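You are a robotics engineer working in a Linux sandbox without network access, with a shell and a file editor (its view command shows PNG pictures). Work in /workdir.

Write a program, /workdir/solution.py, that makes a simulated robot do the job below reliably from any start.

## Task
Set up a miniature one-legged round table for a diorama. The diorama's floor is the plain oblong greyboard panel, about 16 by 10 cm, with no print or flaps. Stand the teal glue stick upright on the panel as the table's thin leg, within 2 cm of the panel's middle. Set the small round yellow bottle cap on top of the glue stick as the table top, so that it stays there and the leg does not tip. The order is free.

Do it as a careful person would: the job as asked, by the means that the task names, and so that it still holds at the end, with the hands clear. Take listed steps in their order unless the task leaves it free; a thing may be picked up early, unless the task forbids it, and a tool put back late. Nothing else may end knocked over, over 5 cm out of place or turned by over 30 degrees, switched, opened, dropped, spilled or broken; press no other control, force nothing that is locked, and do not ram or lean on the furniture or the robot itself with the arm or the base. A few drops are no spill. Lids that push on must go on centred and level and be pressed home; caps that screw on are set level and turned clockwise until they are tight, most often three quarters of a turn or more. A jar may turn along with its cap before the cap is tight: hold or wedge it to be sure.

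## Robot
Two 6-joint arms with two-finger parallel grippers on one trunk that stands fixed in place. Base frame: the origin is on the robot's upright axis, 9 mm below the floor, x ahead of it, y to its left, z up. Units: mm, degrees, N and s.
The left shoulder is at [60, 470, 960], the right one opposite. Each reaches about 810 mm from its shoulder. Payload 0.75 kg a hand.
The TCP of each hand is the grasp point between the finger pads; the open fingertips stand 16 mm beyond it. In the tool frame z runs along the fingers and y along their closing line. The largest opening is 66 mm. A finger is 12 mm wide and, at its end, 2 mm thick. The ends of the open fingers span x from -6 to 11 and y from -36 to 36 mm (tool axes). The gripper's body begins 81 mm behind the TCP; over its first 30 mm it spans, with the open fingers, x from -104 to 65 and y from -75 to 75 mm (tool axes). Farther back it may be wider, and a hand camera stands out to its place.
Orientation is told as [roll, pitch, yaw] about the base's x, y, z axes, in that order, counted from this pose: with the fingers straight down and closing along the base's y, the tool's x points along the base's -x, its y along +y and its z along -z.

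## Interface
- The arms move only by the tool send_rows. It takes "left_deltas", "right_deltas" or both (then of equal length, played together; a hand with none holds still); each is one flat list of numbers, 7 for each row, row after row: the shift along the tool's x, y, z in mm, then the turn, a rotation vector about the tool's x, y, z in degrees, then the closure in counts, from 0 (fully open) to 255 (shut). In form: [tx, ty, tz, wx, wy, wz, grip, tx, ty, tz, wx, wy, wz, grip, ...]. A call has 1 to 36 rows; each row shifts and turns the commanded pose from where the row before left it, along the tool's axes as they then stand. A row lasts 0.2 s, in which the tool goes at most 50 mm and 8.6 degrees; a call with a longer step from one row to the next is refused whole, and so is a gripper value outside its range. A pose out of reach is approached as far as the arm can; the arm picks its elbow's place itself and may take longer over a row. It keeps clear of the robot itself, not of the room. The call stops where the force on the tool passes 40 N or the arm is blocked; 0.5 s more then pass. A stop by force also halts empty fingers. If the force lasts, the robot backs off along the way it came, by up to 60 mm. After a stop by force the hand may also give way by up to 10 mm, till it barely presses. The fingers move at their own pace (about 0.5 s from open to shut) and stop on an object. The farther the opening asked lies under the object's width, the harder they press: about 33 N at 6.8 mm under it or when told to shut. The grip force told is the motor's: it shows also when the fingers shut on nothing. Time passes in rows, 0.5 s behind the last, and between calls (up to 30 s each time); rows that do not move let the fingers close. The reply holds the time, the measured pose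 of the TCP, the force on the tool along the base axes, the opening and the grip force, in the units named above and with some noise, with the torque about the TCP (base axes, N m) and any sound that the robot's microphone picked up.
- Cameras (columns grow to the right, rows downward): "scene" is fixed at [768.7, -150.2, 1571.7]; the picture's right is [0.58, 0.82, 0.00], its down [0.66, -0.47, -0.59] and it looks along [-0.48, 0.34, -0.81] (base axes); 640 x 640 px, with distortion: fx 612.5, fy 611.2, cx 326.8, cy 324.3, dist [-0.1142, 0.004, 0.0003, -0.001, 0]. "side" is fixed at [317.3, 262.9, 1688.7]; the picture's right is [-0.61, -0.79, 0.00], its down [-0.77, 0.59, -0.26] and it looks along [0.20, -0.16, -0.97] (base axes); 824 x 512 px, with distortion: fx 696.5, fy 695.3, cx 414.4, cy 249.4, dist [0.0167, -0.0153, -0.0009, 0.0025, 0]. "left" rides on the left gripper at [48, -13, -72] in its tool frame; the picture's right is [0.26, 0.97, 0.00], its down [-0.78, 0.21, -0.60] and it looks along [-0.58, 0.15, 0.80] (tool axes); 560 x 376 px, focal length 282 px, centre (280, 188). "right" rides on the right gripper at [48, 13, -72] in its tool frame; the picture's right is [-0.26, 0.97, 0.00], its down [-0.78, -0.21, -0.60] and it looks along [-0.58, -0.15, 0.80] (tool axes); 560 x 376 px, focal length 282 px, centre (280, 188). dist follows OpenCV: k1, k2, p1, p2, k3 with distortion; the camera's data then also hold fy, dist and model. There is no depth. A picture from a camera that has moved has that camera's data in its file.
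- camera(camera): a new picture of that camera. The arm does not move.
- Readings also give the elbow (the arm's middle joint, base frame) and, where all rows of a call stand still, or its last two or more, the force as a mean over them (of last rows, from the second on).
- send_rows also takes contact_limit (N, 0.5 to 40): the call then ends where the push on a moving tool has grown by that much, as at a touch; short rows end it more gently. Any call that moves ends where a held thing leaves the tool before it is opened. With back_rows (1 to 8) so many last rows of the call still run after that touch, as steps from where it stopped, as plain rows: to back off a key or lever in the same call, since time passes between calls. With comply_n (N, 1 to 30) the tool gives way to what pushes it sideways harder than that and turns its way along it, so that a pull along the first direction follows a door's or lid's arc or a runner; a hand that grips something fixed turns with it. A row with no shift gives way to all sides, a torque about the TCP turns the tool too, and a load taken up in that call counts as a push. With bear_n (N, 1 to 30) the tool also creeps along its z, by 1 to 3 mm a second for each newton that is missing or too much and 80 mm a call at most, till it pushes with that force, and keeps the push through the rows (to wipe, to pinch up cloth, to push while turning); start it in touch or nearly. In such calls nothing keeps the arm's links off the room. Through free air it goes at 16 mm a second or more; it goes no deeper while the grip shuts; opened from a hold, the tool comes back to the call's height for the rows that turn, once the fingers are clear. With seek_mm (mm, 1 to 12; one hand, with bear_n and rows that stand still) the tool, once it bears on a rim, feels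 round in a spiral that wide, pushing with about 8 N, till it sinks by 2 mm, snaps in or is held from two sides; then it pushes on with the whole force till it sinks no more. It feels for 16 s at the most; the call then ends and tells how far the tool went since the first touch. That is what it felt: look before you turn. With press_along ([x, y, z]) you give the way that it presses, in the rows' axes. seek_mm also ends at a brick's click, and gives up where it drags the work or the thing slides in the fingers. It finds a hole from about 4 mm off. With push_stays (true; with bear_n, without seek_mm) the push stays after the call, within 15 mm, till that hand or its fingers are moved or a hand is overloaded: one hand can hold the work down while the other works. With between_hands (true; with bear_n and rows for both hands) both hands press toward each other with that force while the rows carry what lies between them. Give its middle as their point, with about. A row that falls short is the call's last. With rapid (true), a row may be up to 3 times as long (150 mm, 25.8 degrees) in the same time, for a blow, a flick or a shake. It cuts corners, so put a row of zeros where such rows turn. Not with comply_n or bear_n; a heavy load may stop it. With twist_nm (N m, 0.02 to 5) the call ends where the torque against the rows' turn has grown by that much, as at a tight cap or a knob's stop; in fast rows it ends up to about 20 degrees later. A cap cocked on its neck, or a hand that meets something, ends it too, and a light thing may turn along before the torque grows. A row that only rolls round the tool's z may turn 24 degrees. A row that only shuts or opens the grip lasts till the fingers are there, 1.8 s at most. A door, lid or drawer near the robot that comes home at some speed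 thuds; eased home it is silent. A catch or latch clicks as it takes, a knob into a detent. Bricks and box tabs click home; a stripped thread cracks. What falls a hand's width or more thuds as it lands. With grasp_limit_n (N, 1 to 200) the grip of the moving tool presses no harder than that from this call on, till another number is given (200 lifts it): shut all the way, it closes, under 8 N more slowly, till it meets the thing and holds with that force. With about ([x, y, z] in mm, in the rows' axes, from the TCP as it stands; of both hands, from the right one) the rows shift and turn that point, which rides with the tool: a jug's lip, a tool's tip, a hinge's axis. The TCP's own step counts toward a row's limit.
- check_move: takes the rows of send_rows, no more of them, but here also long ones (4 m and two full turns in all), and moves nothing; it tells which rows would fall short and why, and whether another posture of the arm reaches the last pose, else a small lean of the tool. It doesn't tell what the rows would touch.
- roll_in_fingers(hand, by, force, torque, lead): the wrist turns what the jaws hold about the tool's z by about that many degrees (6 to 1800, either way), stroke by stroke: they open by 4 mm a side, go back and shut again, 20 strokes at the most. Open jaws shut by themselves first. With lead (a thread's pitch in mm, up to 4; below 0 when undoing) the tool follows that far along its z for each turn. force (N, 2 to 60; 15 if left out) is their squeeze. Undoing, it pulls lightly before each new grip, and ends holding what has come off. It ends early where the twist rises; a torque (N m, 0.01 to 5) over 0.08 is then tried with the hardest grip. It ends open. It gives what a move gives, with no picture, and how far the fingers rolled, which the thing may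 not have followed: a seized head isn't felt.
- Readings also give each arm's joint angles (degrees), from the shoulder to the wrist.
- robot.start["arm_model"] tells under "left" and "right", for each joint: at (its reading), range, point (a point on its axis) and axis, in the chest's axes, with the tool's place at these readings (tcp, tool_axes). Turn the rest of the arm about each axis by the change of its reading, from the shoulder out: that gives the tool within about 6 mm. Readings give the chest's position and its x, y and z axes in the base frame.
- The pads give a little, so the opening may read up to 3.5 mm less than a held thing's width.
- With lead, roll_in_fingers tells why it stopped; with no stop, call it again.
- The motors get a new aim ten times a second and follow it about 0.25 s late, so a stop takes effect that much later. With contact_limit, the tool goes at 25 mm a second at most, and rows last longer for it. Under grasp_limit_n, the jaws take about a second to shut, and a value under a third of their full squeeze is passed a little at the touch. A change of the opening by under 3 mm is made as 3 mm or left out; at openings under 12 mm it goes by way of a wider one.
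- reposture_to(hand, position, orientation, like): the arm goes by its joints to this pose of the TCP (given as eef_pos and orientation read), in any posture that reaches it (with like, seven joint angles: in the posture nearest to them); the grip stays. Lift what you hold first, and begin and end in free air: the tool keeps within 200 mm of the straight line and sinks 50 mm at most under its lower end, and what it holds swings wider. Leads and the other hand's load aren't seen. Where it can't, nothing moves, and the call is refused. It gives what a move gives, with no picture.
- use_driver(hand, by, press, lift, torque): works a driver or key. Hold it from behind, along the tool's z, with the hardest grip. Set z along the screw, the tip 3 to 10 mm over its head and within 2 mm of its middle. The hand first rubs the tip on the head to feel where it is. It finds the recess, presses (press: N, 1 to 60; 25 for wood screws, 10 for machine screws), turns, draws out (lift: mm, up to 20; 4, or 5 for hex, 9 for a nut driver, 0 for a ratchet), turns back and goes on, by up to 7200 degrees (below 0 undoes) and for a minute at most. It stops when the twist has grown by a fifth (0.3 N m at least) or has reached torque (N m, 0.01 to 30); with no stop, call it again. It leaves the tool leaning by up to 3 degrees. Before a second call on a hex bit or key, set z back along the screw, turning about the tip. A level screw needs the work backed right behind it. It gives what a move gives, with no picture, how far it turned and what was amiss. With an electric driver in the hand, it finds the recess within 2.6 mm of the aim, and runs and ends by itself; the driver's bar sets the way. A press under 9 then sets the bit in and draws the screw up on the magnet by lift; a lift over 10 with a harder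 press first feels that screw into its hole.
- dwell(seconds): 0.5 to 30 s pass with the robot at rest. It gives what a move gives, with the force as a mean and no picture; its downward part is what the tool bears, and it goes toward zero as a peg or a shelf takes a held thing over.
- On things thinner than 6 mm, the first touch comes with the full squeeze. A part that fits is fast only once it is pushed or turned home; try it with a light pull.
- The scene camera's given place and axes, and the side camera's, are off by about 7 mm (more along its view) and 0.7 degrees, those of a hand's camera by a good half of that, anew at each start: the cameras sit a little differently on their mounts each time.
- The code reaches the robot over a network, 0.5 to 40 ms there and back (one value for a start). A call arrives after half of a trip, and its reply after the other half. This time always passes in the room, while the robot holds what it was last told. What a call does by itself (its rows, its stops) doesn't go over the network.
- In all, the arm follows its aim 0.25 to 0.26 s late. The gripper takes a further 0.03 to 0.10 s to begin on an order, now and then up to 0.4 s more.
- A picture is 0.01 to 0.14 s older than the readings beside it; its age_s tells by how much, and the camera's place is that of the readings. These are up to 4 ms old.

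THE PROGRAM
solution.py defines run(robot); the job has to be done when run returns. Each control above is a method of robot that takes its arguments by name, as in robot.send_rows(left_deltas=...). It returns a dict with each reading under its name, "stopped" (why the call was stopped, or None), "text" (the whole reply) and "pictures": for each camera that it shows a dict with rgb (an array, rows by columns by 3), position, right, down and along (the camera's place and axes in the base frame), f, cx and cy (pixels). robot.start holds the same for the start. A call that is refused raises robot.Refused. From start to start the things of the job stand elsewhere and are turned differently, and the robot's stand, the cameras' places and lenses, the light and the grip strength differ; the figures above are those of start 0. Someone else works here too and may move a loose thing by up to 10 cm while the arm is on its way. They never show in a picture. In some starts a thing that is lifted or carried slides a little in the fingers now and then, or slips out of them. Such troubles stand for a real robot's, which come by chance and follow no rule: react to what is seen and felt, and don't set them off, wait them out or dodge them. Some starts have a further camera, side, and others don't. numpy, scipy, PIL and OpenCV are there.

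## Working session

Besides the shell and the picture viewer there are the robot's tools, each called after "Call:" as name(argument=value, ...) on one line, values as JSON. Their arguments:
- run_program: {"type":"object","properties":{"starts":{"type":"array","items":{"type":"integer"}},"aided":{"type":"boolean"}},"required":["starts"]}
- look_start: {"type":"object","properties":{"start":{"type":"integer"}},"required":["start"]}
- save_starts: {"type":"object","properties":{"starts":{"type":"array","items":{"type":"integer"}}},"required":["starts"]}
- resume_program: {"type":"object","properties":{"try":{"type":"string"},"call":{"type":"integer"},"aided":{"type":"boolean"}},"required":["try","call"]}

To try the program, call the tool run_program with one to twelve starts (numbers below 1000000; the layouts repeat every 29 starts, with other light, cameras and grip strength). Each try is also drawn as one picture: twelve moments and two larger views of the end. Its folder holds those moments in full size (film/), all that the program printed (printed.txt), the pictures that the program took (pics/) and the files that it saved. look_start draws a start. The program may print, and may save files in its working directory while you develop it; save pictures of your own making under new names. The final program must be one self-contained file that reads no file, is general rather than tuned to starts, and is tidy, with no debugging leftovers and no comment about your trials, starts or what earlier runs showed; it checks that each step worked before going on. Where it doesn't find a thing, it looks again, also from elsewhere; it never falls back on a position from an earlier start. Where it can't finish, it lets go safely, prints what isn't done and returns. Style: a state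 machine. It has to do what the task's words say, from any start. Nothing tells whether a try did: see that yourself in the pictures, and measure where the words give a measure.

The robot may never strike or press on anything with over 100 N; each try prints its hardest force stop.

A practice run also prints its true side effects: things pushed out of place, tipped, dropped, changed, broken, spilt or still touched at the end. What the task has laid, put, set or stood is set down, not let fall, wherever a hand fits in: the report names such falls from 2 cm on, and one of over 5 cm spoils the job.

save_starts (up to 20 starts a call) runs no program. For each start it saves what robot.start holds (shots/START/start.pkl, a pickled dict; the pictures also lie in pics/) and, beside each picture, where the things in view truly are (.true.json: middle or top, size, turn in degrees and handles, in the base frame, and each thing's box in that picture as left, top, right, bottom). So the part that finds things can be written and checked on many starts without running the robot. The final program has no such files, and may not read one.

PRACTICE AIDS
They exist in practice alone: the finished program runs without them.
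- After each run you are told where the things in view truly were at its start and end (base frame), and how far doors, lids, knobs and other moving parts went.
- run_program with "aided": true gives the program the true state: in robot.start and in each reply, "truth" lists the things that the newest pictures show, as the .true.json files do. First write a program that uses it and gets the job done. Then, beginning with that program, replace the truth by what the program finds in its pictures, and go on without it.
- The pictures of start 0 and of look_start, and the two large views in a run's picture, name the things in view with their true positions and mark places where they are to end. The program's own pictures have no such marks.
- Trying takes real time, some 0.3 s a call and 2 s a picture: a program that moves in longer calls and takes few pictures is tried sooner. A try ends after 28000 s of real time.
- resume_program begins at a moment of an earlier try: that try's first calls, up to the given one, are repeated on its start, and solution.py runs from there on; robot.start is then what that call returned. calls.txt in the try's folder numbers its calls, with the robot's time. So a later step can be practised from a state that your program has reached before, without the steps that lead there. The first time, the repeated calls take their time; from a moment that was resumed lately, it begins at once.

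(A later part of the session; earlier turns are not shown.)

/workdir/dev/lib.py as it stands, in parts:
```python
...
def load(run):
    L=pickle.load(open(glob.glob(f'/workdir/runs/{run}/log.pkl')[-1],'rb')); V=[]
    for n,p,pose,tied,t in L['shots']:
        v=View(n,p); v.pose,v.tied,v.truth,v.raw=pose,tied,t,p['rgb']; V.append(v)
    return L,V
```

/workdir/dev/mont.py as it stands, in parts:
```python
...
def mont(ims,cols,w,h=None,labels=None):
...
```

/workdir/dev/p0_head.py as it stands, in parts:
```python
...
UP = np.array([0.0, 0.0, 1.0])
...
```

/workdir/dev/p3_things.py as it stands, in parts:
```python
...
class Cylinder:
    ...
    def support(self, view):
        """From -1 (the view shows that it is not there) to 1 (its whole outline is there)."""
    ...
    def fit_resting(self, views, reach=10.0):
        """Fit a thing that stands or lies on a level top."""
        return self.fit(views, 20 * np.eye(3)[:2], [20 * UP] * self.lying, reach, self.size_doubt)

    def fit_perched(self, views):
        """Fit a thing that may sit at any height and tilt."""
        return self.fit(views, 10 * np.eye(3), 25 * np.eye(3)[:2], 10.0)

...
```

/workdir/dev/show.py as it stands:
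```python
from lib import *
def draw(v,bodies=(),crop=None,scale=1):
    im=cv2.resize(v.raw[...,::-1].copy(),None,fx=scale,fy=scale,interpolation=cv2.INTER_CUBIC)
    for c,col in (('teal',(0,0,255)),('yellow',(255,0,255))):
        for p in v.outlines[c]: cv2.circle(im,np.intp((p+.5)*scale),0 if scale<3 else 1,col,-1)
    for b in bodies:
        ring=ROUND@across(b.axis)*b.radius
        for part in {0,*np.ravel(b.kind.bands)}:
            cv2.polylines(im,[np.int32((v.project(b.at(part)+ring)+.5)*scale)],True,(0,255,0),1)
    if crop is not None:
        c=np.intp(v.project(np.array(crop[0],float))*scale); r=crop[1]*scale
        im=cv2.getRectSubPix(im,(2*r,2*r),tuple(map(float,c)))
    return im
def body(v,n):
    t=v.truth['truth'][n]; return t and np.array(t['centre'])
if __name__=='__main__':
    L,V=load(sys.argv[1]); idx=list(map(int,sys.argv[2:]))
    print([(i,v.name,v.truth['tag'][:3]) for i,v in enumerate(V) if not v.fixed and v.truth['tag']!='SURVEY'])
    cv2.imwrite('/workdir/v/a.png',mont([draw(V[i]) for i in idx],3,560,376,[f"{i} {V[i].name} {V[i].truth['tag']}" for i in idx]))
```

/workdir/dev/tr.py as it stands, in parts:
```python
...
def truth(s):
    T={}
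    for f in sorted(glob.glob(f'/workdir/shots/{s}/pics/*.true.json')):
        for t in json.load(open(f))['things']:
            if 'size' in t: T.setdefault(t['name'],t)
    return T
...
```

```bash
cd /workdir && cat dev/p4_panel.py dev/p5_plan.py
```

```text
# ------------------------------------------------------------------ the panel and the clutter

WORK_LOW, WORK_HIGH = np.array([240.0, -480.0]), np.array([800.0, 480.0])


@dataclass(frozen=True)
class Panel:
    middle: np.ndarray
    yaw: float
    half: np.ndarray

    THICKNESS = 2.0

    def covers(self, points, margin=0.0):
        offsets = (points - self.middle) @ turn([0, 0, self.yaw])
        return (np.abs(offsets[..., :2]) < self.half + margin).all(axis=-1)


def surface_maps(views, grid, cell, things):
    """Roughness, colour slopes (2 x 3) and coverage of the bench top, fused over the views."""
    total, weights = 0.0, 1e-6
    for view in views:
        pixels, grain = view.project(grid), view.grain(grid)
        hidden = (view.soft.max(axis=2) < 0.42) | view.masks["teal"] | view.masks["yellow"]
        for thing in things:
            cv2.fillConvexPoly(hidden, thing.silhouette(view), 1)
        plain = cv2.erode(1 - hidden, disc(3), borderValue=0)
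        valid = np.float32(sample(plain, pixels) * (grain < 4))[..., None]
        colour = np.log(sample(blur(view.rgb, 0.6), pixels) + 0.05) * valid
        fine, wide = (blur(colour, s) / (blur(valid, s)[..., None] + 1e-6) for s in (0.8, 2.5))
        weight = np.float32(cv2.erode(valid, disc(1)) / np.maximum(grain, 1.2) ** 2)[..., None]
        total = total + weight * np.dstack([(fine - wide).mean(axis=2), *np.gradient(fine, cell, axis=(0, 1))])
        weights = weights + weight
    maps = total / weights
    maps -= blur(maps, 3.0)     # soft shadows
    return np.dstack([np.minimum(np.abs(maps[..., 0]), 0.015), np.tanh(maps[..., 1:] / 0.017), weights > 0.01])


def best_oblong(maps, favour, cell, yaw):
    """The best smooth oblong at this yaw with straight edges and a rough surround."""
    half_long, half_wide = round(80 / cell), round(47 / cell)
    to_map = turn([0, 0, yaw])[:2, :2]
    corners = np.array(list(itertools.product(*((0, n) for n in maps.shape[:2])))) @ to_map
    places = level_grid(corners.min(axis=0), corners.max(axis=0), 1.0, 0)[..., :2] @ to_map.T
    rough, seen = (sample(maps[..., index].copy(), places[..., ::-1]) for index in (0, 7))
    slopes = [sample(maps[..., first:first + 3].copy(), places[..., ::-1]) for first in (1, 4)]

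    def mean(image, rows, columns):
        return cv2.blur(image, (2 * columns + 1, 2 * rows + 1))

    def roughness(rows, columns):
        return np.log((mean(rough, rows, columns) + 3e-4) / (mean(seen, rows, columns) + 0.05))

    lines, edges, surrounds = [], [], []
    for axis, half, span in ((0, half_long, half_wide - 3), (1, half_wide, half_long - 3)):
        slope = slopes[0] * np.float32(to_map[0, axis]) + slopes[1] * np.float32(to_map[1, axis])
        lines.append(np.linalg.norm(mean(slope, *np.roll([0, span], axis)), axis=2))
        edge = np.log(ndimage.maximum_filter1d(lines[axis], 5, axis).clip(0.06, 0.7))
        band = roughness(*np.roll([4, half_wide - 5], axis)).clip(max=np.log(0.008))
        edges += [np.roll(edge, sign * half, axis) for sign in (1, -1)]
        surrounds.append(np.mean([np.roll(band, sign * (half + 8), axis) for sign in (1, -1)], axis=0))
    crease = ndimage.maximum_filter1d(lines[0], 2 * half_long - 13, 0)
    outer = ndimage.maximum_filter1d(lines[1], 13, 1)
    flaps = np.minimum(*(np.roll(outer, sign * (half_wide + 16), 1) for sign in (1, -1)))
    merit = (np.mean(edges, axis=0) - 0.5 * np.log(crease.clip(0.06, 0.7) * np.maximum(flaps / 0.07, 1))
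             + np.minimum(*surrounds) - roughness(half_long - 5, half_wide - 5))
    merit += sample(favour, places[..., ::-1])
    merit[mean(seen, half_long, half_wide) < 0.6] = -9
    best = np.array(np.unravel_index(merit.argmax(), merit.shape))
    sides = []
    for line, middle, half in ((lines[0][:, best[1]], best[0], half_long), (lines[1][best[0]], best[1], half_wide)):
        nearby = middle + np.array([[-half], [half]]) + np.arange(-3, 4)
        sides.append(nearby[[0, 1], line.take(nearby, mode="clip").argmax(axis=1)])
    middle = to_map @ (corners.min(axis=0) + np.mean(sides, axis=1))
    return float(merit.max()), yaw, middle * cell, np.diff(sides)[:, 0] * cell / 2


def find_panel(views, level, things, last):
    """The plain oblong panel, or None.  Less is asked to see that it still lies where it last did."""
    cell = 2.0
    grid = level_grid(WORK_LOW, WORK_HIGH, cell, level + Panel.THICKNESS / 2)
    maps = np.float32(surface_maps(views, grid, cell, things))
    favour = np.zeros(grid.shape[:2], np.float32)
    if last:
        favour[np.linalg.norm((grid - last.middle)[..., :2], axis=2) < 6] = 0.45
    if HIDE is not None: maps[np.linalg.norm(grid[..., :2] - HIDE[:2], axis=2) < 60] = 0  #DBG

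    def best_of(yaws):
        return max((best_oblong(maps, favour, cell, yaw) for yaw in yaws), key=lambda result: result[0])
    yaw = best_of(range(0, 180, 3))[1]
    merit, yaw, middle, half = best_of(yaw + np.arange(-2, 3))
    dbg('  panel', WORK_LOW + middle, yaw, half * 2, 'merit %.2f' % merit)  #DBG
    panel = Panel(np.r_[WORK_LOW + middle, level + Panel.THICKNESS], yaw, half)
    if last and length((panel.middle - last.middle)[:2]) < 8:
        return last if merit > 0.6 else None
    return panel if merit > 0.9 else None


HIDE = None  #DBG


class Clutter:
    """How high things may stand on the bench: the space that no view sees through."""

    CELL = 6.0
    LOW, HIGH = np.array([150.0, -800.0]), np.array([950.0, 800.0])
    TALL = 240.0

    def __init__(self, views, level, panel):
        self.level = level
        self.grid = level_grid(self.LOW, self.HIGH, self.CELL, level)
        masks = [self.bare_mask(view) for view in views]

        def seen_through(height):
            return sum(sample(mask, view.project(self.grid + UP * height))
                       for view, mask in zip(views, masks))
        self.bare = np.uint8(seen_through(0) > 0)
        votes = np.cumsum([seen_through(height) for height in np.arange(10, self.TALL, 10)], axis=0)
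        heights = 10.0 * (votes < 3).sum(axis=0)
        heights[panel.covers(self.grid, 6) | self.before_front_edge()] = 0
        heights = cv2.morphologyEx(heights, cv2.MORPH_OPEN, disc(1))
        self.heights = np.select([heights < 50, heights > 150], [0, self.TALL], heights)

    @staticmethod
    def bare_mask(view):
        """The pixels that show a wide, pale, unbroken surface."""
        shade = np.log(view.soft + 0.05)
        tinted = np.ptp(shade - np.median(shade[view.pale > 0], axis=0), axis=2) > 0.22
        stepped = cv2.morphologyEx(shade.mean(axis=2), cv2.MORPH_GRADIENT, disc(2)) > 0.13
        bare = cv2.morphologyEx(np.uint8(~tinted & ~stepped & (view.grey > 0.5)), cv2.MORPH_OPEN, disc(8))
        _, labels, stats, _ = cv2.connectedComponentsWithStats(bare)
        areas = np.r_[0, stats[1:, cv2.CC_STAT_AREA]]
        return np.uint8(areas[labels] > 0.2 * areas.max())

    def before_front_edge(self):
        columns = np.flatnonzero(self.bare.sum(axis=0) >= 0.3 * self.bare.sum(axis=0).max())
        edge = self.grid[self.bare.argmax(axis=0)[columns], columns]
        slope, offset = siegelslopes(edge[:, 0], edge[:, 1])
        return self.grid[..., 0] < offset + slope * self.grid[..., 1] + 10

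    def near(self, body, margin):
        offsets = self.grid[:, :, None, :2] - body.at(np.linspace(0.1, 0.9, 7))[:, :2]
        return np.linalg.norm(offsets, axis=-1).min(axis=-1) < body.radius + margin

    def clear_away(self, body):
        """Forget what was seen of the stick or the cap, which are reckoned with as measured."""
        self.heights[self.near(body, 26)] = 0

    def relief(self, bystanders):
        """The heights in the base frame, with these things on the bench."""
        tops = [(2 * body.middle[2] - body.lowest - self.level) * self.near(body, 2) for body in bystanders]
        return self.level + np.max([self.heights, *tops], axis=0)

    def lookup(self, table, points):
        cells = np.rint((points[..., :2] - self.LOW) / self.CELL).astype(int)
        cells = cells.clip(0, np.array(table.shape) - 1)
        return table[cells[..., 0], cells[..., 1]]


# ------------------------------------------------------------------ choosing grips and ways

PAD = np.array([2.5, 0.0, 9.0])     # midway between the fingers' ends, in the tool frame
FINGER_PLAY = 18.0                  # how much wider than a thing the fingers open around it


def hand_points(gap):
    """Points all over the fingers (their ends first), the gripper and the wrist."""
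    fingers = [(PAD[0] + x * (6 + 14 * up), y * (gap / 2 + outer * (3 + 39 * up)), TIP_BEYOND_TCP - 97 * up)
               for up in np.linspace(0, 1, 7) for x in (-1, 1) for y in (-1, 1) for outer in (0, 1)]
    slices = ((-81, -104, 65, 75), (-111, -104, 65, 75), (-145, -104, 45, 45), (-180, -40, 40, 40),
              (-215, -40, 40, 40))
    return np.array(fingers + [
        (x, y, z) for z, back, front, half in slices
        for x in np.linspace(back, front, (front - back) // 28 + 1)
        for y in np.linspace(-half, half, half // 14 + 1)])


def hand_turns(axis, held_axis):
    """Tool axes, all round, that give a thing held along held_axis this axis in the room."""
    side = unit(np.cross(held_axis, [0, 1, 0]))
    grip = np.array([np.cross(side, held_axis), side, held_axis])
    room = np.array([*across(axis), axis]).T
    turns = (room @ turn([0, 0, spin]) @ grip for spin in range(0, 360, 10))
    return [axes for axes in turns if axes[2, 2] < -0.3]


def grip_pose(thing, axes):
    """The tool's pose on a resting thing, the fingertips just clear of what it rests on."""
    pose = make_pose(thing.at(thing.kind.grip_part) - axes @ PAD, axes)
    tips = PAD * [1, 0, 0] + list(itertools.product(
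        (-6, 6), np.array([-1, 1]) * (thing.radius + FINGER_PLAY / 2 + 2), [TIP_BEYOND_TCP]))
    return shifted(pose, UP * max(thing.lowest + 2.5 - carry(pose, tips)[:, 2].min(), 0))


def backed_off(pose, rise):
    """The pose drawn back along the fingers until it is about so much higher."""
    shift = -pose[:3, 2] * rise / max(-pose[2, 2], 0.75)
    return shifted(pose, np.r_[shift[:2], rise])


@dataclass(frozen=True)
class Errand:
    """One pick and place."""
    arm: Arm
    thing: Cylinder
    axes: np.ndarray    # of the tool at the pick
    goal: Cylinder
    final: bool         # False: the thing is only put where it can be taken better


class Planner:
    """Weighs hand poses by reach, by the camera's view and by room to the other things."""

    HOVER = 70.0
    DETOUR_COST = 4.0

    def __init__(self, arms, clutter, bystanders, failures):
        self.arms, self.clutter, self.failures = arms, clutter, failures
        relief = clutter.relief(bystanders)
        self.close_tops, self.wide_tops = (cv2.dilate(relief, disc(radius)) for radius in (2, 7))
        self.points = hand_points(48.0)

    @staticmethod
    def arm_points(arm, pose, tool_points):
        """The hand's and the forearm's points; all but the fingertips with room to spare below."""
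        elbow, wrist, forearm = arm.kinematics.links(arm.kinematics.joints(pose))
        line = np.linspace(wrist, elbow, 10) - UP * 50
        hand = carry(pose, tool_points) - np.outer((-0.25 * tool_points[:, 2]).clip(0, 15), UP)
        return np.r_[hand, line + 20 * forearm[:, 1], line - 20 * forearm[:, 1]]

    @staticmethod
    def strain(arm, pose):
        joints = arm.joints_for(pose)
        if arm.kinematics.spare(joints) < 7:
            return np.inf
        excess = np.array([(60 - joints[2]) / 15, (32 - joints[4]) / 12, (abs(joints[3]) - 30) / 45])
        return float((excess.clip(0) ** 2).sum() + 0.3 * (joints[5] / 120) ** 2)

    def cost(self, arm, pose):
        cost = self.strain(arm, pose)
        if cost < np.inf:
            cost += 0.3 * self.strain(arm, backed_off(pose, self.HOVER))
        if cost == np.inf:
            return cost
        points = self.arm_points(arm, pose, self.points)
        for tops, margin, weight in ((self.close_tops, 0, 12.0), (self.wide_tops, 8, 0.2)):
            top = self.clutter.lookup(tops, points)
            cost += weight * (((top + margin - points[:, 2]) / 20).clip(0, 1) @ (top > self.clutter.level))
        body_room = carry(pose, self.points[self.points[:, 2] < -80])[:, 2].min() - self.clutter.level
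        other = next(other for other in self.arms if other is not arm)
        hand_room = np.linalg.norm(points - carry(other.pose, [0, 0, -80]), axis=1).min()
        gaze = np.degrees(np.arccos(-(pose @ arm.mount)[2, 2]))
        excess = np.array([(26 - body_room) / 4, (200 - hand_room) / 25, (gaze - 45) / 28, abs(pose[2, 1]) / 0.16])
        repeats = sum(failed.arm is arm and length(turn_of(failed.axes.T @ pose[:3, :3])) < 20
                      for failed in self.failures)
        return float(cost + (excess.clip(0) ** 2).sum() + 1 + pose[2, 2] + 0.7 * repeats)

    def grips(self, thing, among=None):
        """For each arm and each slant of the thing in the fingers: the least cost and its axes."""
        best = {}
        for arm, slant in among or itertools.product(self.arms, np.arange(-135, 136, 7.5)):
            held_axis = turn([0, slant, 0]) @ -UP
            options = [(self.cost(arm, grip_pose(thing, axes)), axes)
                       for axes in hand_turns(thing.axis, held_axis) if abs(axes[2, 1]) < 0.2]
            best[arm, slant] = min(options, key=lambda option: option[0], default=(np.inf, None))
        return {key: option for key, option in best.items() if option[0] < np.inf}

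    def resting_places(self, thing):
        """Ways to put the thing down on bare bench in front of the robot."""
        free = cv2.erode(self.clutter.bare, disc(5)) & (self.wide_tops == self.clutter.level)
        axes = [heading(angle) for angle in range(0, 360, 30)] if thing.lying else []
        for x, y, axis in itertools.product(range(400, 560, 50), range(-210, 211, 70), [UP] + axes):
            place = replace(thing, middle=np.array([x, y, 0.0]), axis=axis)
            if self.clutter.lookup(free, place.at([0.1, 0.5, 0.9])).all():
                yield replace(place, middle=place.middle + UP * (self.clutter.level - place.lowest))

    def plan(self, thing, goal):
        """The errand that takes a thing to its goal or toward it; with no goal, out of the way."""
        def link(first, second):
            options = [(first[key][0] + second[key][0], key) for key in first if key in second]
            return min(options, key=lambda option: option[0], default=(np.inf, None))

        here, there = self.grips(thing), self.grips(goal) if goal else {}
        (least, key), target = link(here, there), goal
        dbg('  direct', least, key and (key[0].side, key[1]))  #DBG
        if least > self.DETOUR_COST + 1 and here:
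            cheap = [k for grips in (here, there) for k in sorted(grips, key=lambda k: grips[k][0])[:8]]
            for place in self.resting_places(thing):
                stop = self.grips(place, cheap)
                cost, first = link(here, stop)
                cost += self.DETOUR_COST + length(place.middle - thing.middle) / 500
                cost += link(stop, there)[0] if goal else 0
                if cost < least:
                    least, key, target = cost, first, place
        if key is None:
            raise Setback("no arm can move the %s" % thing.kind.name)
        dbg('  plan', thing.kind.name, least, key[0].side, key[1], here[key][0], 'to', target.middle, target.axis, target is goal)  #DBG
        return Errand(key[0], thing, here[key][1], target, target is goal)

    def place_pose(self, arm, held, goal):
        """The best tool pose that brings a held thing to its goal, with no needless turning."""
        poses = [make_pose(goal.middle - axes @ held.middle, axes) for axes in hand_turns(goal.axis, held.axis)]
        costs = [self.cost(arm, pose) + abs(arm.joints_for(pose)[5] - arm.joints[5]) / 300 for pose in poses]
        if min(costs, default=np.inf) == np.inf:
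            raise Setback("the %s cannot be set down as it is held" % held.kind.name)
        return poses[np.argmin(costs)]

    def route(self, arm, goal, held=None):
        """Poses from the hand to the goal, raised over whatever stands in between."""
        points = hand_points(arm.gap)
        if held:
            rim = held.radius * ROUND[::9] @ across(held.axis)
            points = np.r_[points, held.foot + rim, held.middle + rim, held.top + rim]
        way = arm.sweep_to(goal)
        lifts = []
        for pose in way:
            places = self.arm_points(arm, pose, points)
            lifts.append(max((self.clutter.lookup(self.wide_tops, places) + 25 - places[:, 2]).max(), 0))
        lifts = np.minimum(np.maximum.accumulate(lifts), np.maximum.accumulate(lifts[::-1])[::-1])
        dbg('   route lift', lifts.max(), lifts[0], lifts[-1])  #DBG
        return [arm.kinematics.within_reach(shifted(pose, UP * lift)) for pose, lift in zip(way, lifts)] + [goal]
```

```bash
cd /workdir && cat dev/p6_job.py; cat dev/probe_fine.py; cat dev/build.sh dev/d.sh dev/lib.py dev/ed.py
```

```text
# ------------------------------------------------------------------ the job

class State(Enum):
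    BEGIN = auto()      # take in the first pictures and raise the hands
    SURVEY = auto()     # hands clear; find the panel, the stick and the cap
    DECIDE = auto()     # check what is done and plan the next errand
    APPROACH = auto()   # hover over the thing and measure it from close by
    GRASP = auto()      # take it and lift it
    CARRY = auto()      # bring it over its goal
    ALIGN = auto()      # see how it is held and where its goal is now
    SET_DOWN = auto()   # lower it onto the panel or the bench
    SEAT_CAP = auto()   # lower the cap over the stick's top
    RELEASE = auto()    # let go and draw back
    RECOVER = auto()    # get clear after a setback
    GIVE_UP = auto()    # let go safely and tell what is left
    END = auto()


class Job:
    """The state machine.  Each state's method gives the next state or raises a Setback."""

    # Where the hands look from: x, y of the left hand, height over the bench, inward yaw, lean.
    LOOKOUTS = ((290, 320, 310, 45, 17), (300, 170, 330, 0, 8), (340, 400, 330, 10, 15),
                (400, 200, 300, 20, 10))
    USUAL_BENCH_HEIGHT = 800.0
    LEG_LEEWAY = 13.0       # from the panel's middle; the rest of the 2 cm is for measuring errors
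    LEVEL_CAP = 11.0        # a cap that tilts more is caught on its rim
    CARRY_GAP = 28.0        # under a held thing that hovers over its goal
    MOST_ERRANDS = 14
    MOST_SETBACKS = 12
    MOST_CARRIES = 8        # within one errand

    def __init__(self, robot):
        self.robot = robot
        self.arms = {side: Arm(robot, side) for side in ("left", "right")}
        self.cameras = [name for name in ("scene", "left", "right", "side") if name in robot.start["pictures"]]
        self.bench = Bench(self.USUAL_BENCH_HEIGHT)
        self.things = {kind: Cylinder(kind, np.zeros(3), UP, kind.radius, kind.height) for kind in (STICK, CAP)}
        self.views = []         # the pictures since the last survey began
        self.panel = self.clutter = self.errand = None
        self.held = None        # the thing in the fingers, in the tool frame
        self.failures = []
        self.errands = self.setbacks = self.carries = self.balks = 0
        self.left_to_do = "the glue stick is not on the panel, and the cap is not on the stick"

    def run(self):
        steps = {State.BEGIN: self.begin, State.SURVEY: self.survey, State.DECIDE: self.decide,
                 State.APPROACH: self.approach, State.GRASP: self.grasp, State.CARRY: self.carry_over,
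                 State.ALIGN: self.align, State.SET_DOWN: self.set_down, State.SEAT_CAP: self.seat_cap,
                 State.RELEASE: self.release, State.RECOVER: self.recover, State.GIVE_UP: self.give_up}
        state = State.BEGIN
        while state is not State.END:
            dbg(state.name, '%.0f s' % time.process_time()); TAG[0] = state.name  #DBG
            try:
                state = steps[state]()
            except (Setback, self.robot.Refused) as trouble:
                print("Setback in %s: %s" % (state.name, trouble))
                self.setbacks += 1
                state = State.RECOVER if self.setbacks <= self.MOST_SETBACKS else State.GIVE_UP

    # ---- helpers

    def take_in(self, name, reply):
        view = View(name, reply["pictures"][name])
        self.bench.add(view, np.eye(4) if view.fixed else self.arms[name].note_view(view))
        for arm in self.arms.values():
            arm.correct_offsets()
        note_shot(self, view, reply)  #DBG
        return view

    def look(self, *names):
        """New views of these cameras, as far as their true poses could be found."""
        views = [self.take_in(name, self.robot.camera(camera=name)) for name in names]
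        views = [view for view in views if view.tied]
        self.views += views
        return views

    def planner(self, moving=None):
        bystanders = [thing for kind, thing in self.things.items() if kind is not moving]
        return Planner(list(self.arms.values()), self.clutter, bystanders, self.failures)

    def take_lookout(self, arm, lookout):
        x, y, height, yaw, lean = lookout
        sign = 1 if arm.side == "left" else -1
        goal = make_pose([x, sign * y, self.bench.height + height], hand_axes(-sign * yaw, lean))
        if length((goal - arm.pose)[:3, 3]) > 25 or length(turn_of(goal @ inverse(arm.pose))) > 8:
            arm.move(*(self.planner().route(arm, goal) if self.clutter else arm.sweep_to(goal)))

    def find_cap(self, stick):
        """The cap on the stick or on the bench, whichever the views bear out better."""
        like = self.things[CAP]
        options = [find_cylinder(like, self.views, self.bench.height)]
        if stick and not stick.lying:
            perched = replace(like, middle=stick.top, axis=UP).fit_perched(self.views)
            options.append(perched if perched.evidence(self.views) > 0.9 else None)
        return max(filter(None, options), key=lambda cap: cap.evidence(self.views), default=None)

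    def onto_panel(self, thing, panel):
        """A thing that was taken to rest on the bench, raised if the panel is under it."""
        if thing.lowest > self.bench.height + 1 or not panel.covers(thing.middle):
            return thing
        return replace(thing, middle=thing.middle + UP * Panel.THICKNESS).fit_resting(self.views)

    def stick_goal(self):
        stick = self.things[STICK]
        return replace(stick, middle=self.panel.middle + UP * stick.height / 2, axis=UP)

    def cap_goal(self):
        """The cap with its rim level with the stick's top."""
        cap = self.things[CAP]
        return replace(cap, middle=self.things[STICK].top + UP * cap.height / 2, axis=UP)

    def pick_pose(self):
        thing = self.things[self.errand.thing.kind]
        return grip_pose(thing, swing_between(self.errand.thing.axis, thing.axis) @ self.errand.axes)

    def place_pose(self):
        """The pose nearest to the hand's own that has the held thing at its goal."""
        axes, goal = self.errand.arm.pose[:3, :3], self.errand.goal
        axes = swing_between(axes @ self.held.axis, goal.axis) @ axes
        return make_pose(goal.middle - axes @ self.held.middle, axes)

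    def holding(self):
        return self.held is not None and -5 < self.errand.arm.gap - 2 * self.held.radius < 3.5

    def check_grip(self):
        if not self.holding():
            raise Setback("the %s is not in the fingers" % self.errand.thing.kind.name)

    def measure_held(self, views):
        """See how the thing sits in the fingers; gives how far its ends have shifted there."""
        self.check_grip()
        before, pose = self.held, self.errand.arm.pose
        seen = before.moved(pose).fit_held(views, pose[:3, :3])
        dbg('   refit gain %.2f' % (seen.evidence(views) - before.moved(pose).evidence(views)))  #DBG
        if seen.kind is CAP or seen.evidence(views) > before.moved(pose).evidence(views) + 0.15:
            self.held = seen.moved(inverse(pose))
        dbg('   held', self.held.middle, self.held.axis * 57.3, 'tilt', self.held.moved(pose).tilt, np.array([self.held.moved(pose).support(v) for v in views]), 'gap', self.errand.arm.gap, versus(self.held.moved(pose)))  #DBG
        return max(length(self.held.middle + sign * 30 * self.held.axis - before.middle - sign * 30 * before.axis)
                   for sign in (-1, 1))

    # ---- states

    def begin(self):
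        for name in self.cameras:
            self.take_in(name, self.robot.start)
        for arm in self.arms.values():
            arm.rise_afresh(max(self.bench.height + self.LOOKOUTS[0][2] - arm.pose[2, 3], 0) + 10)
        return State.SURVEY

    def survey(self):
        self.views = []
        for count, lookout in enumerate(self.LOOKOUTS):
            for arm in self.arms.values():
                self.take_lookout(arm, lookout)
            if not self.look(*self.cameras):
                continue
            stick = find_cylinder(self.things[STICK], self.views, self.bench.height)
            cap = self.find_cap(stick)
            panel = stick and cap and find_panel(self.views, self.bench.height, [stick, cap], self.panel)
            dbg('  stick', versus(stick, self.views), '\n  cap', versus(cap, self.views))  #DBG
            if panel:
                stick, cap = (self.onto_panel(thing, panel) for thing in (stick, cap))
                self.things, self.panel = {STICK: stick, CAP: cap}, panel
                self.clutter = Clutter(self.views, self.bench.height, panel)
                self.clutter.clear_away(stick)
                self.clutter.clear_away(cap)
                return State.DECIDE
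        self.left_to_do = "the table is not set up: the panel, the stick and the cap were not all found"
        return State.GIVE_UP

    def decide(self):
        stick, cap = self.things[STICK], self.things[CAP]
        off_middle = length((stick.middle - self.panel.middle)[:2])
        leg_stands = not stick.lying and off_middle < self.LEG_LEEWAY
        cap_is_up = cap.lowest > self.bench.height + stick.height / 2
        cap_sits = (cap_is_up and cap.tilt < self.LEVEL_CAP
                    and length((cap.middle - stick.middle)[:2]) < stick.radius / 2)
        if leg_stands and cap_sits:
            print("Done: the stick stands %.0f mm from the panel's middle with the cap on top." % off_middle)
            return State.END
        self.left_to_do = ("the cap is not set level on the stick" if leg_stands else
                           "the stick does not stand at the panel's middle with the cap on it")
        self.errands += 1
        if self.errands > self.MOST_ERRANDS:
            return State.GIVE_UP
        for arm in self.arms.values():
            self.take_lookout(arm, self.LOOKOUTS[0])
        self.errand, self.carries, self.balks = None, 0, 0
        if leg_stands or cap_is_up:
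            self.errand = self.planner(CAP).plan(cap, self.cap_goal() if leg_stands else None)
        else:
            self.errand = self.planner(STICK).plan(stick, self.stick_goal())
        return State.APPROACH

    def approach(self):
        arm, kind = self.errand.arm, self.errand.thing.kind
        for rise in (Planner.HOVER, 28.0):
            goal = backed_off(self.pick_pose(), rise)
            arm.move(*(self.planner().route(arm, goal) if rise == Planner.HOVER else [goal]))
            close = self.look(arm.side)
            thing = self.things[kind]
            if thing.lowest > self.bench.height + 20:
                thing = thing.fit_perched(self.views)
            else:
                thing = thing.fit_resting(self.views, reach=6)
            dbg('  close', versus(thing, self.views))  #DBG
            if thing.evidence(close) < 0.25:
                raise Setback("the %s is not seen where it was" % kind.name)
            self.things[kind] = thing
        return State.GRASP

    def grasp(self):
        arm, kind = self.errand.arm, self.errand.thing.kind
        pose, thing = self.pick_pose(), self.things[kind]
        arm.aim_gap(2 * thing.radius + FINGER_PLAY)
        arm.move(backed_off(pose, 10), step=8)
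        arm.move(pose, step=4)
        arm.set_gap(0, kind.grip_force)
        dbg('   gripped', arm.gap, (arm.pose - pose)[:3, 3])  #DBG
        thing = replace(thing, size_doubt=0.004).fit(self.look(arm.side), 4 * np.eye(3), [], 10.0)
        self.things[kind], self.held = thing, thing.moved(inverse(arm.pose))
        dbg('   in hand', self.held.middle, versus(thing, self.views[-1:]))  #DBG
        self.check_grip()
        arm.move(shifted(arm.pose, UP * self.CARRY_GAP), step=8)
        self.check_grip()
        return State.CARRY

    def carry_over(self):
        arm, planner = self.errand.arm, self.planner(self.held.kind)
        self.carries += 1
        if self.carries > self.MOST_CARRIES:
            return State.GIVE_UP
        goal = shifted(planner.place_pose(arm, self.held, self.errand.goal), UP * self.CARRY_GAP)
        arm.move(*planner.route(arm, shifted(goal, UP * 10), self.held), goal, step=15)
        return State.ALIGN

    def align(self):
        views, goal = self.look(*self.cameras), self.errand.goal
        slid = self.measure_held(views)
        if self.errand.final and self.held.kind is STICK:
            stick = self.held.moved(self.errand.arm.pose)
            self.panel = find_panel(views, self.bench.height, [stick], self.panel) or self.panel
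            goal = self.stick_goal()
        elif self.errand.final:
            stick = self.things[STICK].fit_resting(views)
            if stick.evidence(views) < 0.6:
                stick = find_cylinder(stick, views, stick.lowest)
            if not stick or stick.lying or length((stick.middle - self.panel.middle)[:2]) > self.LEG_LEEWAY + 4:
                return self.put_aside()
            self.things[STICK] = stick
            dbg('  stick', versus(stick, views))  #DBG
            goal = self.cap_goal()
        moved = length(goal.middle - self.errand.goal.middle)
        self.errand = replace(self.errand, goal=goal)
        if max(moved, slid) > 10:
            return State.CARRY
        return State.SEAT_CAP if self.errand.final and self.held.kind is CAP else State.SET_DOWN

    def put_aside(self):
        """Change the errand: the held thing goes to the nearest free place on the bench."""
        thing = self.held.moved(self.errand.arm.pose)
        places = self.planner(thing.kind).resting_places(thing)
        goal = min(places, key=lambda place: length(place.middle - thing.middle), default=None)
        if goal is None:
            return State.GIVE_UP
        self.errand = replace(self.errand, goal=goal, final=False)
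        return State.CARRY

    def set_down(self):
        arm = self.errand.arm
        arm.move(shifted(self.place_pose(), UP * 9), step=6)
        if self.measure_held(self.look(arm.side)) > 6:
            return State.CARRY
        pose = self.place_pose()
        arm.move(shifted(pose, UP * -1.5), step=3)
        short = arm.pose[2, 3] - pose[2, 3]
        if short > 1.5:
            arm.sink(self.held.middle, min(short + 1, 6))
        dbg('   set', (arm.pose - pose)[:3, 3])  #DBG
        return State.RELEASE

    def seat_cap(self):
        arm = self.errand.arm
        arm.move(shifted(self.place_pose(), UP * 9), step=6)
        views = self.look(arm.side, *(name for name in self.cameras if name not in self.arms))
        slid = self.measure_held(views)
        stick = self.things[STICK] = self.things[STICK].fit_resting(self.views[-7:], reach=5)
        dbg('  stick', versus(stick, self.views[-7:]), 'cap-stick', self.held.moved(arm.pose).middle - stick.middle, 'true', true_offset())  #DBG
        self.errand = replace(self.errand, goal=self.cap_goal())
        if slid > 6 or stick.evidence(views) < 0.3 or arm.aim_over(self.held.foot, stick.top) > 1.0:
            return State.CARRY
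        arm.sink(self.held.foot, carry(arm.pose, self.held.foot)[2] - stick.top[2] + 6)
        self.measure_held(self.look(arm.side))
        cap = self.held.moved(arm.pose)
        dbg('  seated', cap.foot - stick.top, cap.tilt, 'true', true_offset())  #DBG
        if cap.foot[2] > stick.top[2] - 2 or cap.tilt > self.LEVEL_CAP:
            self.balks += 1
            if self.balks < 3:
                return State.CARRY
        return State.RELEASE

    def release(self):
        arm = self.errand.arm
        thing = self.things[self.held.kind] = self.held.moved(arm.pose)
        arm.set_gap(2 * thing.radius + FINGER_PLAY if thing.lying else FULL_GAP)
        if arm.gap < 2 * thing.radius + 8:
            raise Setback("the fingers did not open")
        self.held = None
        arm.move(backed_off(arm.pose, Planner.HOVER), step=10)
        arm.aim_gap(FULL_GAP)
        return State.SURVEY

    def recover(self):
        if self.holding():
            self.errand.arm.rise_afresh(25)
            return State.CARRY
        self.held = None
        if self.errand:
            self.failures.append(self.errand)
        for arm in self.arms.values():
            arm.set_gap(FULL_GAP)
            arm.rise_afresh(max(self.bench.height + 170 - arm.pose[2, 3], 5))
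        return State.SURVEY

    def give_up(self):
        with contextlib.suppress(Setback, self.robot.Refused):
            if self.holding():
                arm, planner = self.errand.arm, self.planner(self.held.kind)
                pose = planner.place_pose(arm, self.held, self.errand.thing)
                arm.move(*planner.route(arm, shifted(pose, UP * 20), self.held), pose, step=8)
        for arm in self.arms.values():
            with contextlib.suppress(Setback, self.robot.Refused):
                arm.set_gap(FULL_GAP)
                arm.rise_afresh(max(self.bench.height + 200 - arm.pose[2, 3], 5))
        print("Not done: %s." % self.left_to_do)
        return State.END


def run(robot):
    return debug_run(Job(robot))  #DBG
    Job(robot).run()
def run(robot):
    arm = Arm(robot, 'right'); arm.rise_afresh(60); K = arm.kinematics; rng = np.random.default_rng(0)
    for bend, roll in ((38, 165), (52, 165), (52, 0), (70, 0)):
        home = K.pose([40, 72 - bend / 2, bend, 12, 148 - 72 - bend / 2, roll])
        arm.move(*map(K.within_reach, arm.sweep_to(shifted(home, UP * 12))))
        for relax in (0, 1):
            R = []
            for i in range(12):
                goal = shifted(home, rng.normal(size=3)); target = carry(goal, PAD) - UP * 6
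                arm.move(shifted(goal, UP * 12), goal, step=4); m0 = carry(arm.pose, PAD) - target
                n = len(LINES); arm.line_up(PAD, target, relax); n = len(LINES) - n
                gap = carry(arm.pose, PAD)[2] - target[2]; arm.sink(PAD, gap + 3)
                o = carry(arm.pose, PAD) - target; l = arm.levers(PAD)[:, 1]
                R.append([length(m0[:2]), m0[2], n, gap, o[2], *(turn([0, 0, -40]) @ (o - l * o[2] / l[2]))[:2]])
            R = np.array(R); print(bend, roll, relax, R.mean(0).round(1).tolist(), R.std(0).round(1).tolist(), np.sort(np.hypot(*R[:, 5:].T) * 10).astype(int))
cd /workdir; cat dev/p0_head.py dev/dbg.py dev/p[1-9]*.py > solution.py
# usage: d.sh run 'regex' [sed range]
grep -E "$2" /workdir/runs/$1/debug.txt | sed -n "${3:-1,\$}p" | sed 's/\.0\b//g; s/, / /g; s/^  */ /'
import glob,sys,time,pickle,json
sys.path.insert(0,'/workdir/dev')
from tr import *; from mont import mont
for f in ['/workdir/dev/p0_head.py','/workdir/dev/dbg.py']+sorted(glob.glob('/workdir/dev/p[1-9]*.py')): exec(compile(open(f).read(),f,'exec'))
np.set_printoptions(precision=1,suppress=True,linewidth=170)
cv2.setNumThreads(1)
def load(run):
    L=pickle.load(open(glob.glob(f'/workdir/runs/{run}/log.pkl')[-1],'rb')); V=[]
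    for n,p,pose,tied,t in L['shots']:
        v=View(n,p); v.pose,v.tied,v.truth,v.raw=pose,tied,t,p['rgb']; V.append(v)
    return L,V
def sub(f,a,b):
    f='/workdir/dev/'+f if not f.startswith('/') else f
    import glob; f=glob.glob(f+'*')[0] if not f.endswith('.py') else f
    s=open(f).read(); assert s.count(a)==1,(f,a,s.count(a)); open(f,'w').write(s.replace(a,b))
```

```bash
cd /workdir; cat dev/x_seat.py; cat dev/crop3.py; cat dev/held.py
```

```text
class Trial(Job):
    N = 24
    def seat_cap(self):
        arm = self.errand.arm; res = []; rng = np.random.default_rng(1)
        views = []; pose = shifted(self.place_pose(), UP * 22)
        for sign in (-1, 1):
            arm.move(shifted(pose, sign * 40 * pose[:3, 1]), step=10); views += self.look(arm.side)
        stick = replace(self.things[STICK], size_doubt=0.03).fit_resting(views, reach=5)
        dbg('X stick', (stick.middle - self.things[STICK].middle) * 10, versus(stick, views))
        self.things[STICK] = stick; self.errand = replace(self.errand, goal=self.cap_goal())
        arm.move(shifted(self.place_pose(), UP * 22), shifted(self.place_pose(), UP * 8), step=5)
        views += self.look(arm.side); self.measure_held(views[-1:])
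        stick = stick.fit_resting(views + views[-1:], reach=3)
        dbg('X stick', (stick.middle - self.things[STICK].middle) * 10, versus(stick, views), 'q', arm.joints.round(), 'gaze', np.degrees(np.arccos(-views[-1].pose[2, 2])))
        side = unit(arm.pose[:3, 1] * [1, 1, 0]); frame = np.array([np.cross(side, UP), side, UP])
        off = lambda: frame @ (carry(arm.pose, self.held.foot) - stick.top)
        for i in range(self.N):
            aim = stick.top + heading(137.5 * i) * 0.42 * np.sqrt(i) * (i < self.N - 1)
            arm.set_height(self.held.foot, stick.top[2] + 4)
            n = len(LINES); arm.line_up(self.held.foot, aim); n = len(LINES) - n
            before = off(); lever = frame @ arm.levers(self.held.foot)[:, 1]
            arm.set_height(self.held.foot, stick.top[2] - 4.5, learn=False)
            after = off(); slid = 0
            if i % 4 == 3: slid = self.measure_held(self.look(arm.side))
            res.append((before - lever / lever[2] * before[2], before[2], after, n, slid, off()))
            if i < self.N - 1: arm.set_height(self.held.foot, stick.top[2] + 9)
        pickle.dump(res, open('taps.pkl', 'wb'))
        self.release()
        return State.END


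def run(robot):
    debug_run(Trial(robot))
from show import *
ims=[];lab=[]
for a in sys.argv[1:]:
    run,tags=a.split(':'); L,V=load(run)
    idx=[i for i,v in enumerate(V) if not v.fixed and 28<v.truth['gap']<35]
    for k in map(int,tags.split(',')):
        i=idx[k]; v=V[i]; c=carry(v.pose@inverse(v.truth['mount']),PAD)
        ims.append(cv2.resize(draw(v,crop=(c,90),scale=3),(320,320),interpolation=cv2.INTER_AREA)); lab.append(f"{run[4:]} {i} {v.truth['tag'][:3]} t{v.truth['truth']['lid']['tilt']}")
cv2.imwrite('/workdir/v/a.png',mont(ims,4,320,320,lab))
from show import *
for run,h0,groups in (('009_start58',Cylinder(STICK,np.array([9.2,.5,33.3]),unit([-14.8,0,-55.3]),12.95,95.9),[[10],[11,12,13,14],[15],[34],[35,36,37,38],[36],[39,40,41,42],[43,44,45,46]]),):
  L,V=load(run)
  for g in groups:
    W=[V[i] for i in g]; v=[w for w in W if w.name=='left'][0]; pose=v.pose@inverse(v.truth['mount']); o=[]
    for d,a in (((0,0,0),0),((3,0,-5),10),((-3,0,6),-10)):
        p=h0.at(.77); R=turn([0,a,0]); h=h0.moved(make_pose(p+d-R@p,R))
        b=h.moved(pose).fit_held(W,pose[:3,:3]); r=b.moved(inverse(pose))
        o.append(f"{r.foot-h0.foot} {turn_of(swing_between(h0.axis,r.axis))[1]:.1f}")
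    print(g,' | '.join(o),np.array([b.support(w) for w in W]))
```

```bash
cd /workdir && sed -i '1i PAD = np.array([2.5, 0, 9.])\n\n' dev/probe_fine.py && cat dev/p0_head.py dev/dbg.py dev/p1_arm.py dev/probe_fine.py > solution.py && python -c "import ast;ast.parse(open('solution.py').read())"
```

```text
(no output)
```

Call:
run_program(starts=[60], aided=true)

```text
start 60: the program ran to its end; ended at 858 s after 962 calls; force stops 0; side effects: none; picture: runs/018_start60/film.png
truly, at the start (base frame, mm): glue stick middle [473.0, 64.0, 853.0], turned -87.0 degrees; greyboard panel middle [485.0, -80.0, 807.0], turned 47.0 degrees; lid middle [554.0, -273.0, 812.0], turned 84.0 degrees; grey cord middle [550.0, -388.0, 808.0]; blank wall middle [690.0, -175.0, 806.0], turned to 0.0 degrees (shut 0.0, open 90.0)
truly, at the end (base frame, mm): glue stick middle [473.0, 64.0, 853.0], turned -87.0 degrees; greyboard panel middle [485.0, -80.0, 807.0], turned 47.0 degrees; lid middle [554.0, -273.0, 812.0], turned 84.0 degrees; blank wall middle [690.0, -175.0, 806.0], turned to 0.0 degrees (shut 0.0, open 90.0); blank wall middle [768.0, -124.0, 806.0], turned to 0.0 degrees (shut 0.0, open 90.0); lot stamp middle [661.0, 168.0, 843.0], turned 174.0 degrees; greyboard blank middle [754.0, -189.0, 806.0], turned 78.0 degrees; blank wall middle [740.0, -253.0, 806.0], turned to 0.0 degrees (shut 0.0, open 90.0); tape roll middle [804.0, 18.0, 878.0], turned to 0.0 degrees (shut 0.0, open 360.0); grey cord middle [550.0, -388.0, 808.0]; tape dispenser middle [836.0, 14.0, 853.0], turned -8.0 degrees; blank wall middle [819.0, -203.0, 806.0], turned to 0.0 degrees (shut 0.0, open 90.0); water bottle middle [666.0, 268.0, 912.0],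 turned 45.0 degrees; tape strip end middle [885.0, 7.0, 888.0], turned -8.0 degrees; tape dispenser middle [767.0, -367.0, 853.0], turned 0.0 degrees; tape strip middle [914.0, 3.0, 889.0], turned -8.0 degrees
truly, parts that move: blank wall turns from 0 (shut) to 90 (open) degrees: 0 at the start, 0 to 0 on the way, 0 at the end; blank wall turns from 0 (shut) to 90 (open) degrees: 0 at the start, 0 to 0 on the way, 0 at the end; tape roll turns from 0 (shut) to 360 (open) degrees: 0 at the start, 0 to 0 on the way, 0 at the end; blank wall turns from 0 (shut) to 90 (open) degrees: 0 at the start, 0 to 0 on the way, 0 at the end; blank wall turns from 0 (shut) to 90 (open) degrees: 0 at the start, 0 to 0 on the way, 0 at the end; blank wall turns from 0 (shut) to 90 (open) degrees: 0 at the start, 0 to 0 on the way, 0 at the end; blank wall turns from 0 (shut) to 90 (open) degrees: 0 at the start, 0 to 0 on the way, 0 at the end; blank wall turns from 0 (shut) to 90 (open) degrees: 0 at the start, 0 to 0 on the way, 0 at the end
38 165 0 [1.0, 4.5, 3.4, 6.0, -0.1, 0.1, 0.4] [0.5, 3.7, 2.5, 3.2, 2.6, 0.7, 0.5] [ 2  4  6  6  7  7  8  8 12 12 13 17]
38 165 1 [0.9, 5.0, 10.9, 4.5, 0.8, -0.2, 0.1] [0.5, 2.7, 8.1, 2.8, 1.5, 0.6, 0.7] [ 1  1  2  3  4  5  8 12 12 12 13 17]
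52 165 0 [1.1, 4.2, 3.8, 3.7, -1.1, 0.2, 0.2] [0.5, 0.9, 1.8, 1.1, 1.6, 0.9, 0.5] [ 4  5  6  6  7  8  9 11 12 13 16 17]
52 165 1 [1.2, 4.1, 11.5, 3.7, -0.1, 0.1, 0.0] [0.4, 0.8, 8.5, 0.7, 1.0, 0.2, 0.5] [ 1  1  1  2  2  3  3  3  4  4  8 14]
52 0 0 [1.1, 4.9, 4.4, 3.5, -0.6, 0.1, 0.0] [0.7, 0.8, 2.9, 1.7, 1.0, 0.5, 0.3] [ 0  2  2  3  4  5  5  7  7  8  8 12]
52 0 1 [1.5, 4.9, 15.5, 5.2, 0.2, -0.0, 0.1] [0.5, 0.7, 9.8, 1.8, 1.8, 0.7, 0.4] [ 1  1  3  3  4  4  5  8 10 10 11 15]
70 0 0 [2.8, 5.0, 6.5, 7.3, -0.0, 0.3, 0.2] [0.5, 0.4, 2.8, 0.8, 1.2, 0.5, 0.7] [ 2  4  4  5  7  7  9 10 10 11 11 14]
70 0 1 [2.5, 5.0, 15.6, 7.1, 0.0, 0.1, -0.4] [0.5, 0.5, 9.8, 0.9, 1.1, 0.3, 0.5] [ 2  4  4  4  4  4  5  6  6  6  8 15]
```

```bash
cd /workdir
cat dev/show.py; cd dev; export OMP_NUM_THREADS=1; cat > fin.py <<'E'
from show import *
ims=[];lab=[]
for run in sys.argv[1:]:
    L,V=load(run)
    k=max(i for i,v in enumerate(V) if v.truth['tag']!='SURVEY')+1
    W=V[k:k+4]; t=V[-1].truth['truth']; s=t['glue stick']
    st=Cylinder(STICK,np.r_[s['centre'][:2],L['height']+2+s['size'][2]/2],UP,s['size'][0]/2,s['size'][2],0.004).fit_resting(W)
    cap=Cylinder(CAP,st.top,UP,15.7,12.5).fit_perched(W)
    lev=Cylinder(CAP,st.top-UP*3,UP,15.7,12.5).fit(W,3*np.eye(3),[],5)
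    print(run,s['size'],np.array([st.support(v) for v in W])*10,cap.middle-st.top,round(cap.tilt,1),np.array([cap.support(v) for v in W])*10,lev.middle-st.top,np.array([lev.support(v) for v in W])*10)
    for v in W:
        ims.append(cv2.resize(draw(v,crop=(st.top,40),scale=4),(240,240),interpolation=cv2.INTER_AREA)); lab.append(run[4:]+v.name)
cv2.imwrite('/workdir/v/a.png',mont(ims,4,240,240,lab))
E
python fin.py 010_start58 010_start59 010_start60 010_start61
```

```text
from lib import *
def draw(v,bodies=(),crop=None,scale=1):
    im=cv2.resize(v.raw[...,::-1].copy(),None,fx=scale,fy=scale,interpolation=cv2.INTER_CUBIC)
    for c,col in (('teal',(0,0,255)),('yellow',(255,0,255))):
        for p in v.outlines[c]: cv2.circle(im,np.intp((p+.5)*scale),0 if scale<3 else 1,col,-1)
    for b in bodies:
        ring=ROUND@across(b.axis)*b.radius
        for part in {0,*np.ravel(b.kind.bands)}:
            cv2.polylines(im,[np.int32((v.project(b.at(part)+ring)+.5)*scale)],True,(0,255,0),1)
    if crop is not None:
        c=np.intp(v.project(np.array(crop[0],float))*scale); r=crop[1]*scale
        im=cv2.getRectSubPix(im,(2*r,2*r),tuple(map(float,c)))
    return im
def body(v,n):
    t=v.truth['truth'][n]; return t and np.array(t['centre'])
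if __name__=='__main__':
    L,V=load(sys.argv[1]); idx=list(map(int,sys.argv[2:]))
    print([(i,v.name,v.truth['tag'][:3]) for i,v in enumerate(V) if not v.fixed and v.truth['tag']!='SURVEY'])
    cv2.imwrite('/workdir/v/a.png',mont([draw(V[i]) for i in idx],3,560,376,[f"{i} {V[i].name} {V[i].truth['tag']}" for i in idx]))
010_start58 [27.0, 26.0, 95.0] [3.4 3.6 0.2 0. ] [ 0.1 -0.1 -3.8] 4.9 [ 8.8  5.3 -0.3  8. ] [ 0.2 -0.2 -3.9] [ 8.1  5.4 -0.3  8. ]
010_start59 [26.0, 25.0, 94.0] [2.9 4.  4.2 2.1] [-0.4 -0.8 -3.8] 11.6 [5.9 6.9 7.4 8.1] [-0.8 -0.4 -4.8] [6.4 5.7 7.1 7.1]
010_start60 [26.0, 25.0, 95.0] [ 2.3 -1.1  3.5  0. ] [ 0.1 -0.  -4.5] 4.7 [7.6 4.1 6.8 8.6] [-0.1 -0.2 -4.5] [7.6 5.4 7.  8.6]
010_start61 [24.0, 24.0, 92.0] [-0.1  0.   1.7  1.8] [ 0.   0.8 -4.4] 8.7 [3.9 0.  7.9 7. ] [ 0.1  0.8 -4.8] [3.2 0.  8.1 7. ]
```

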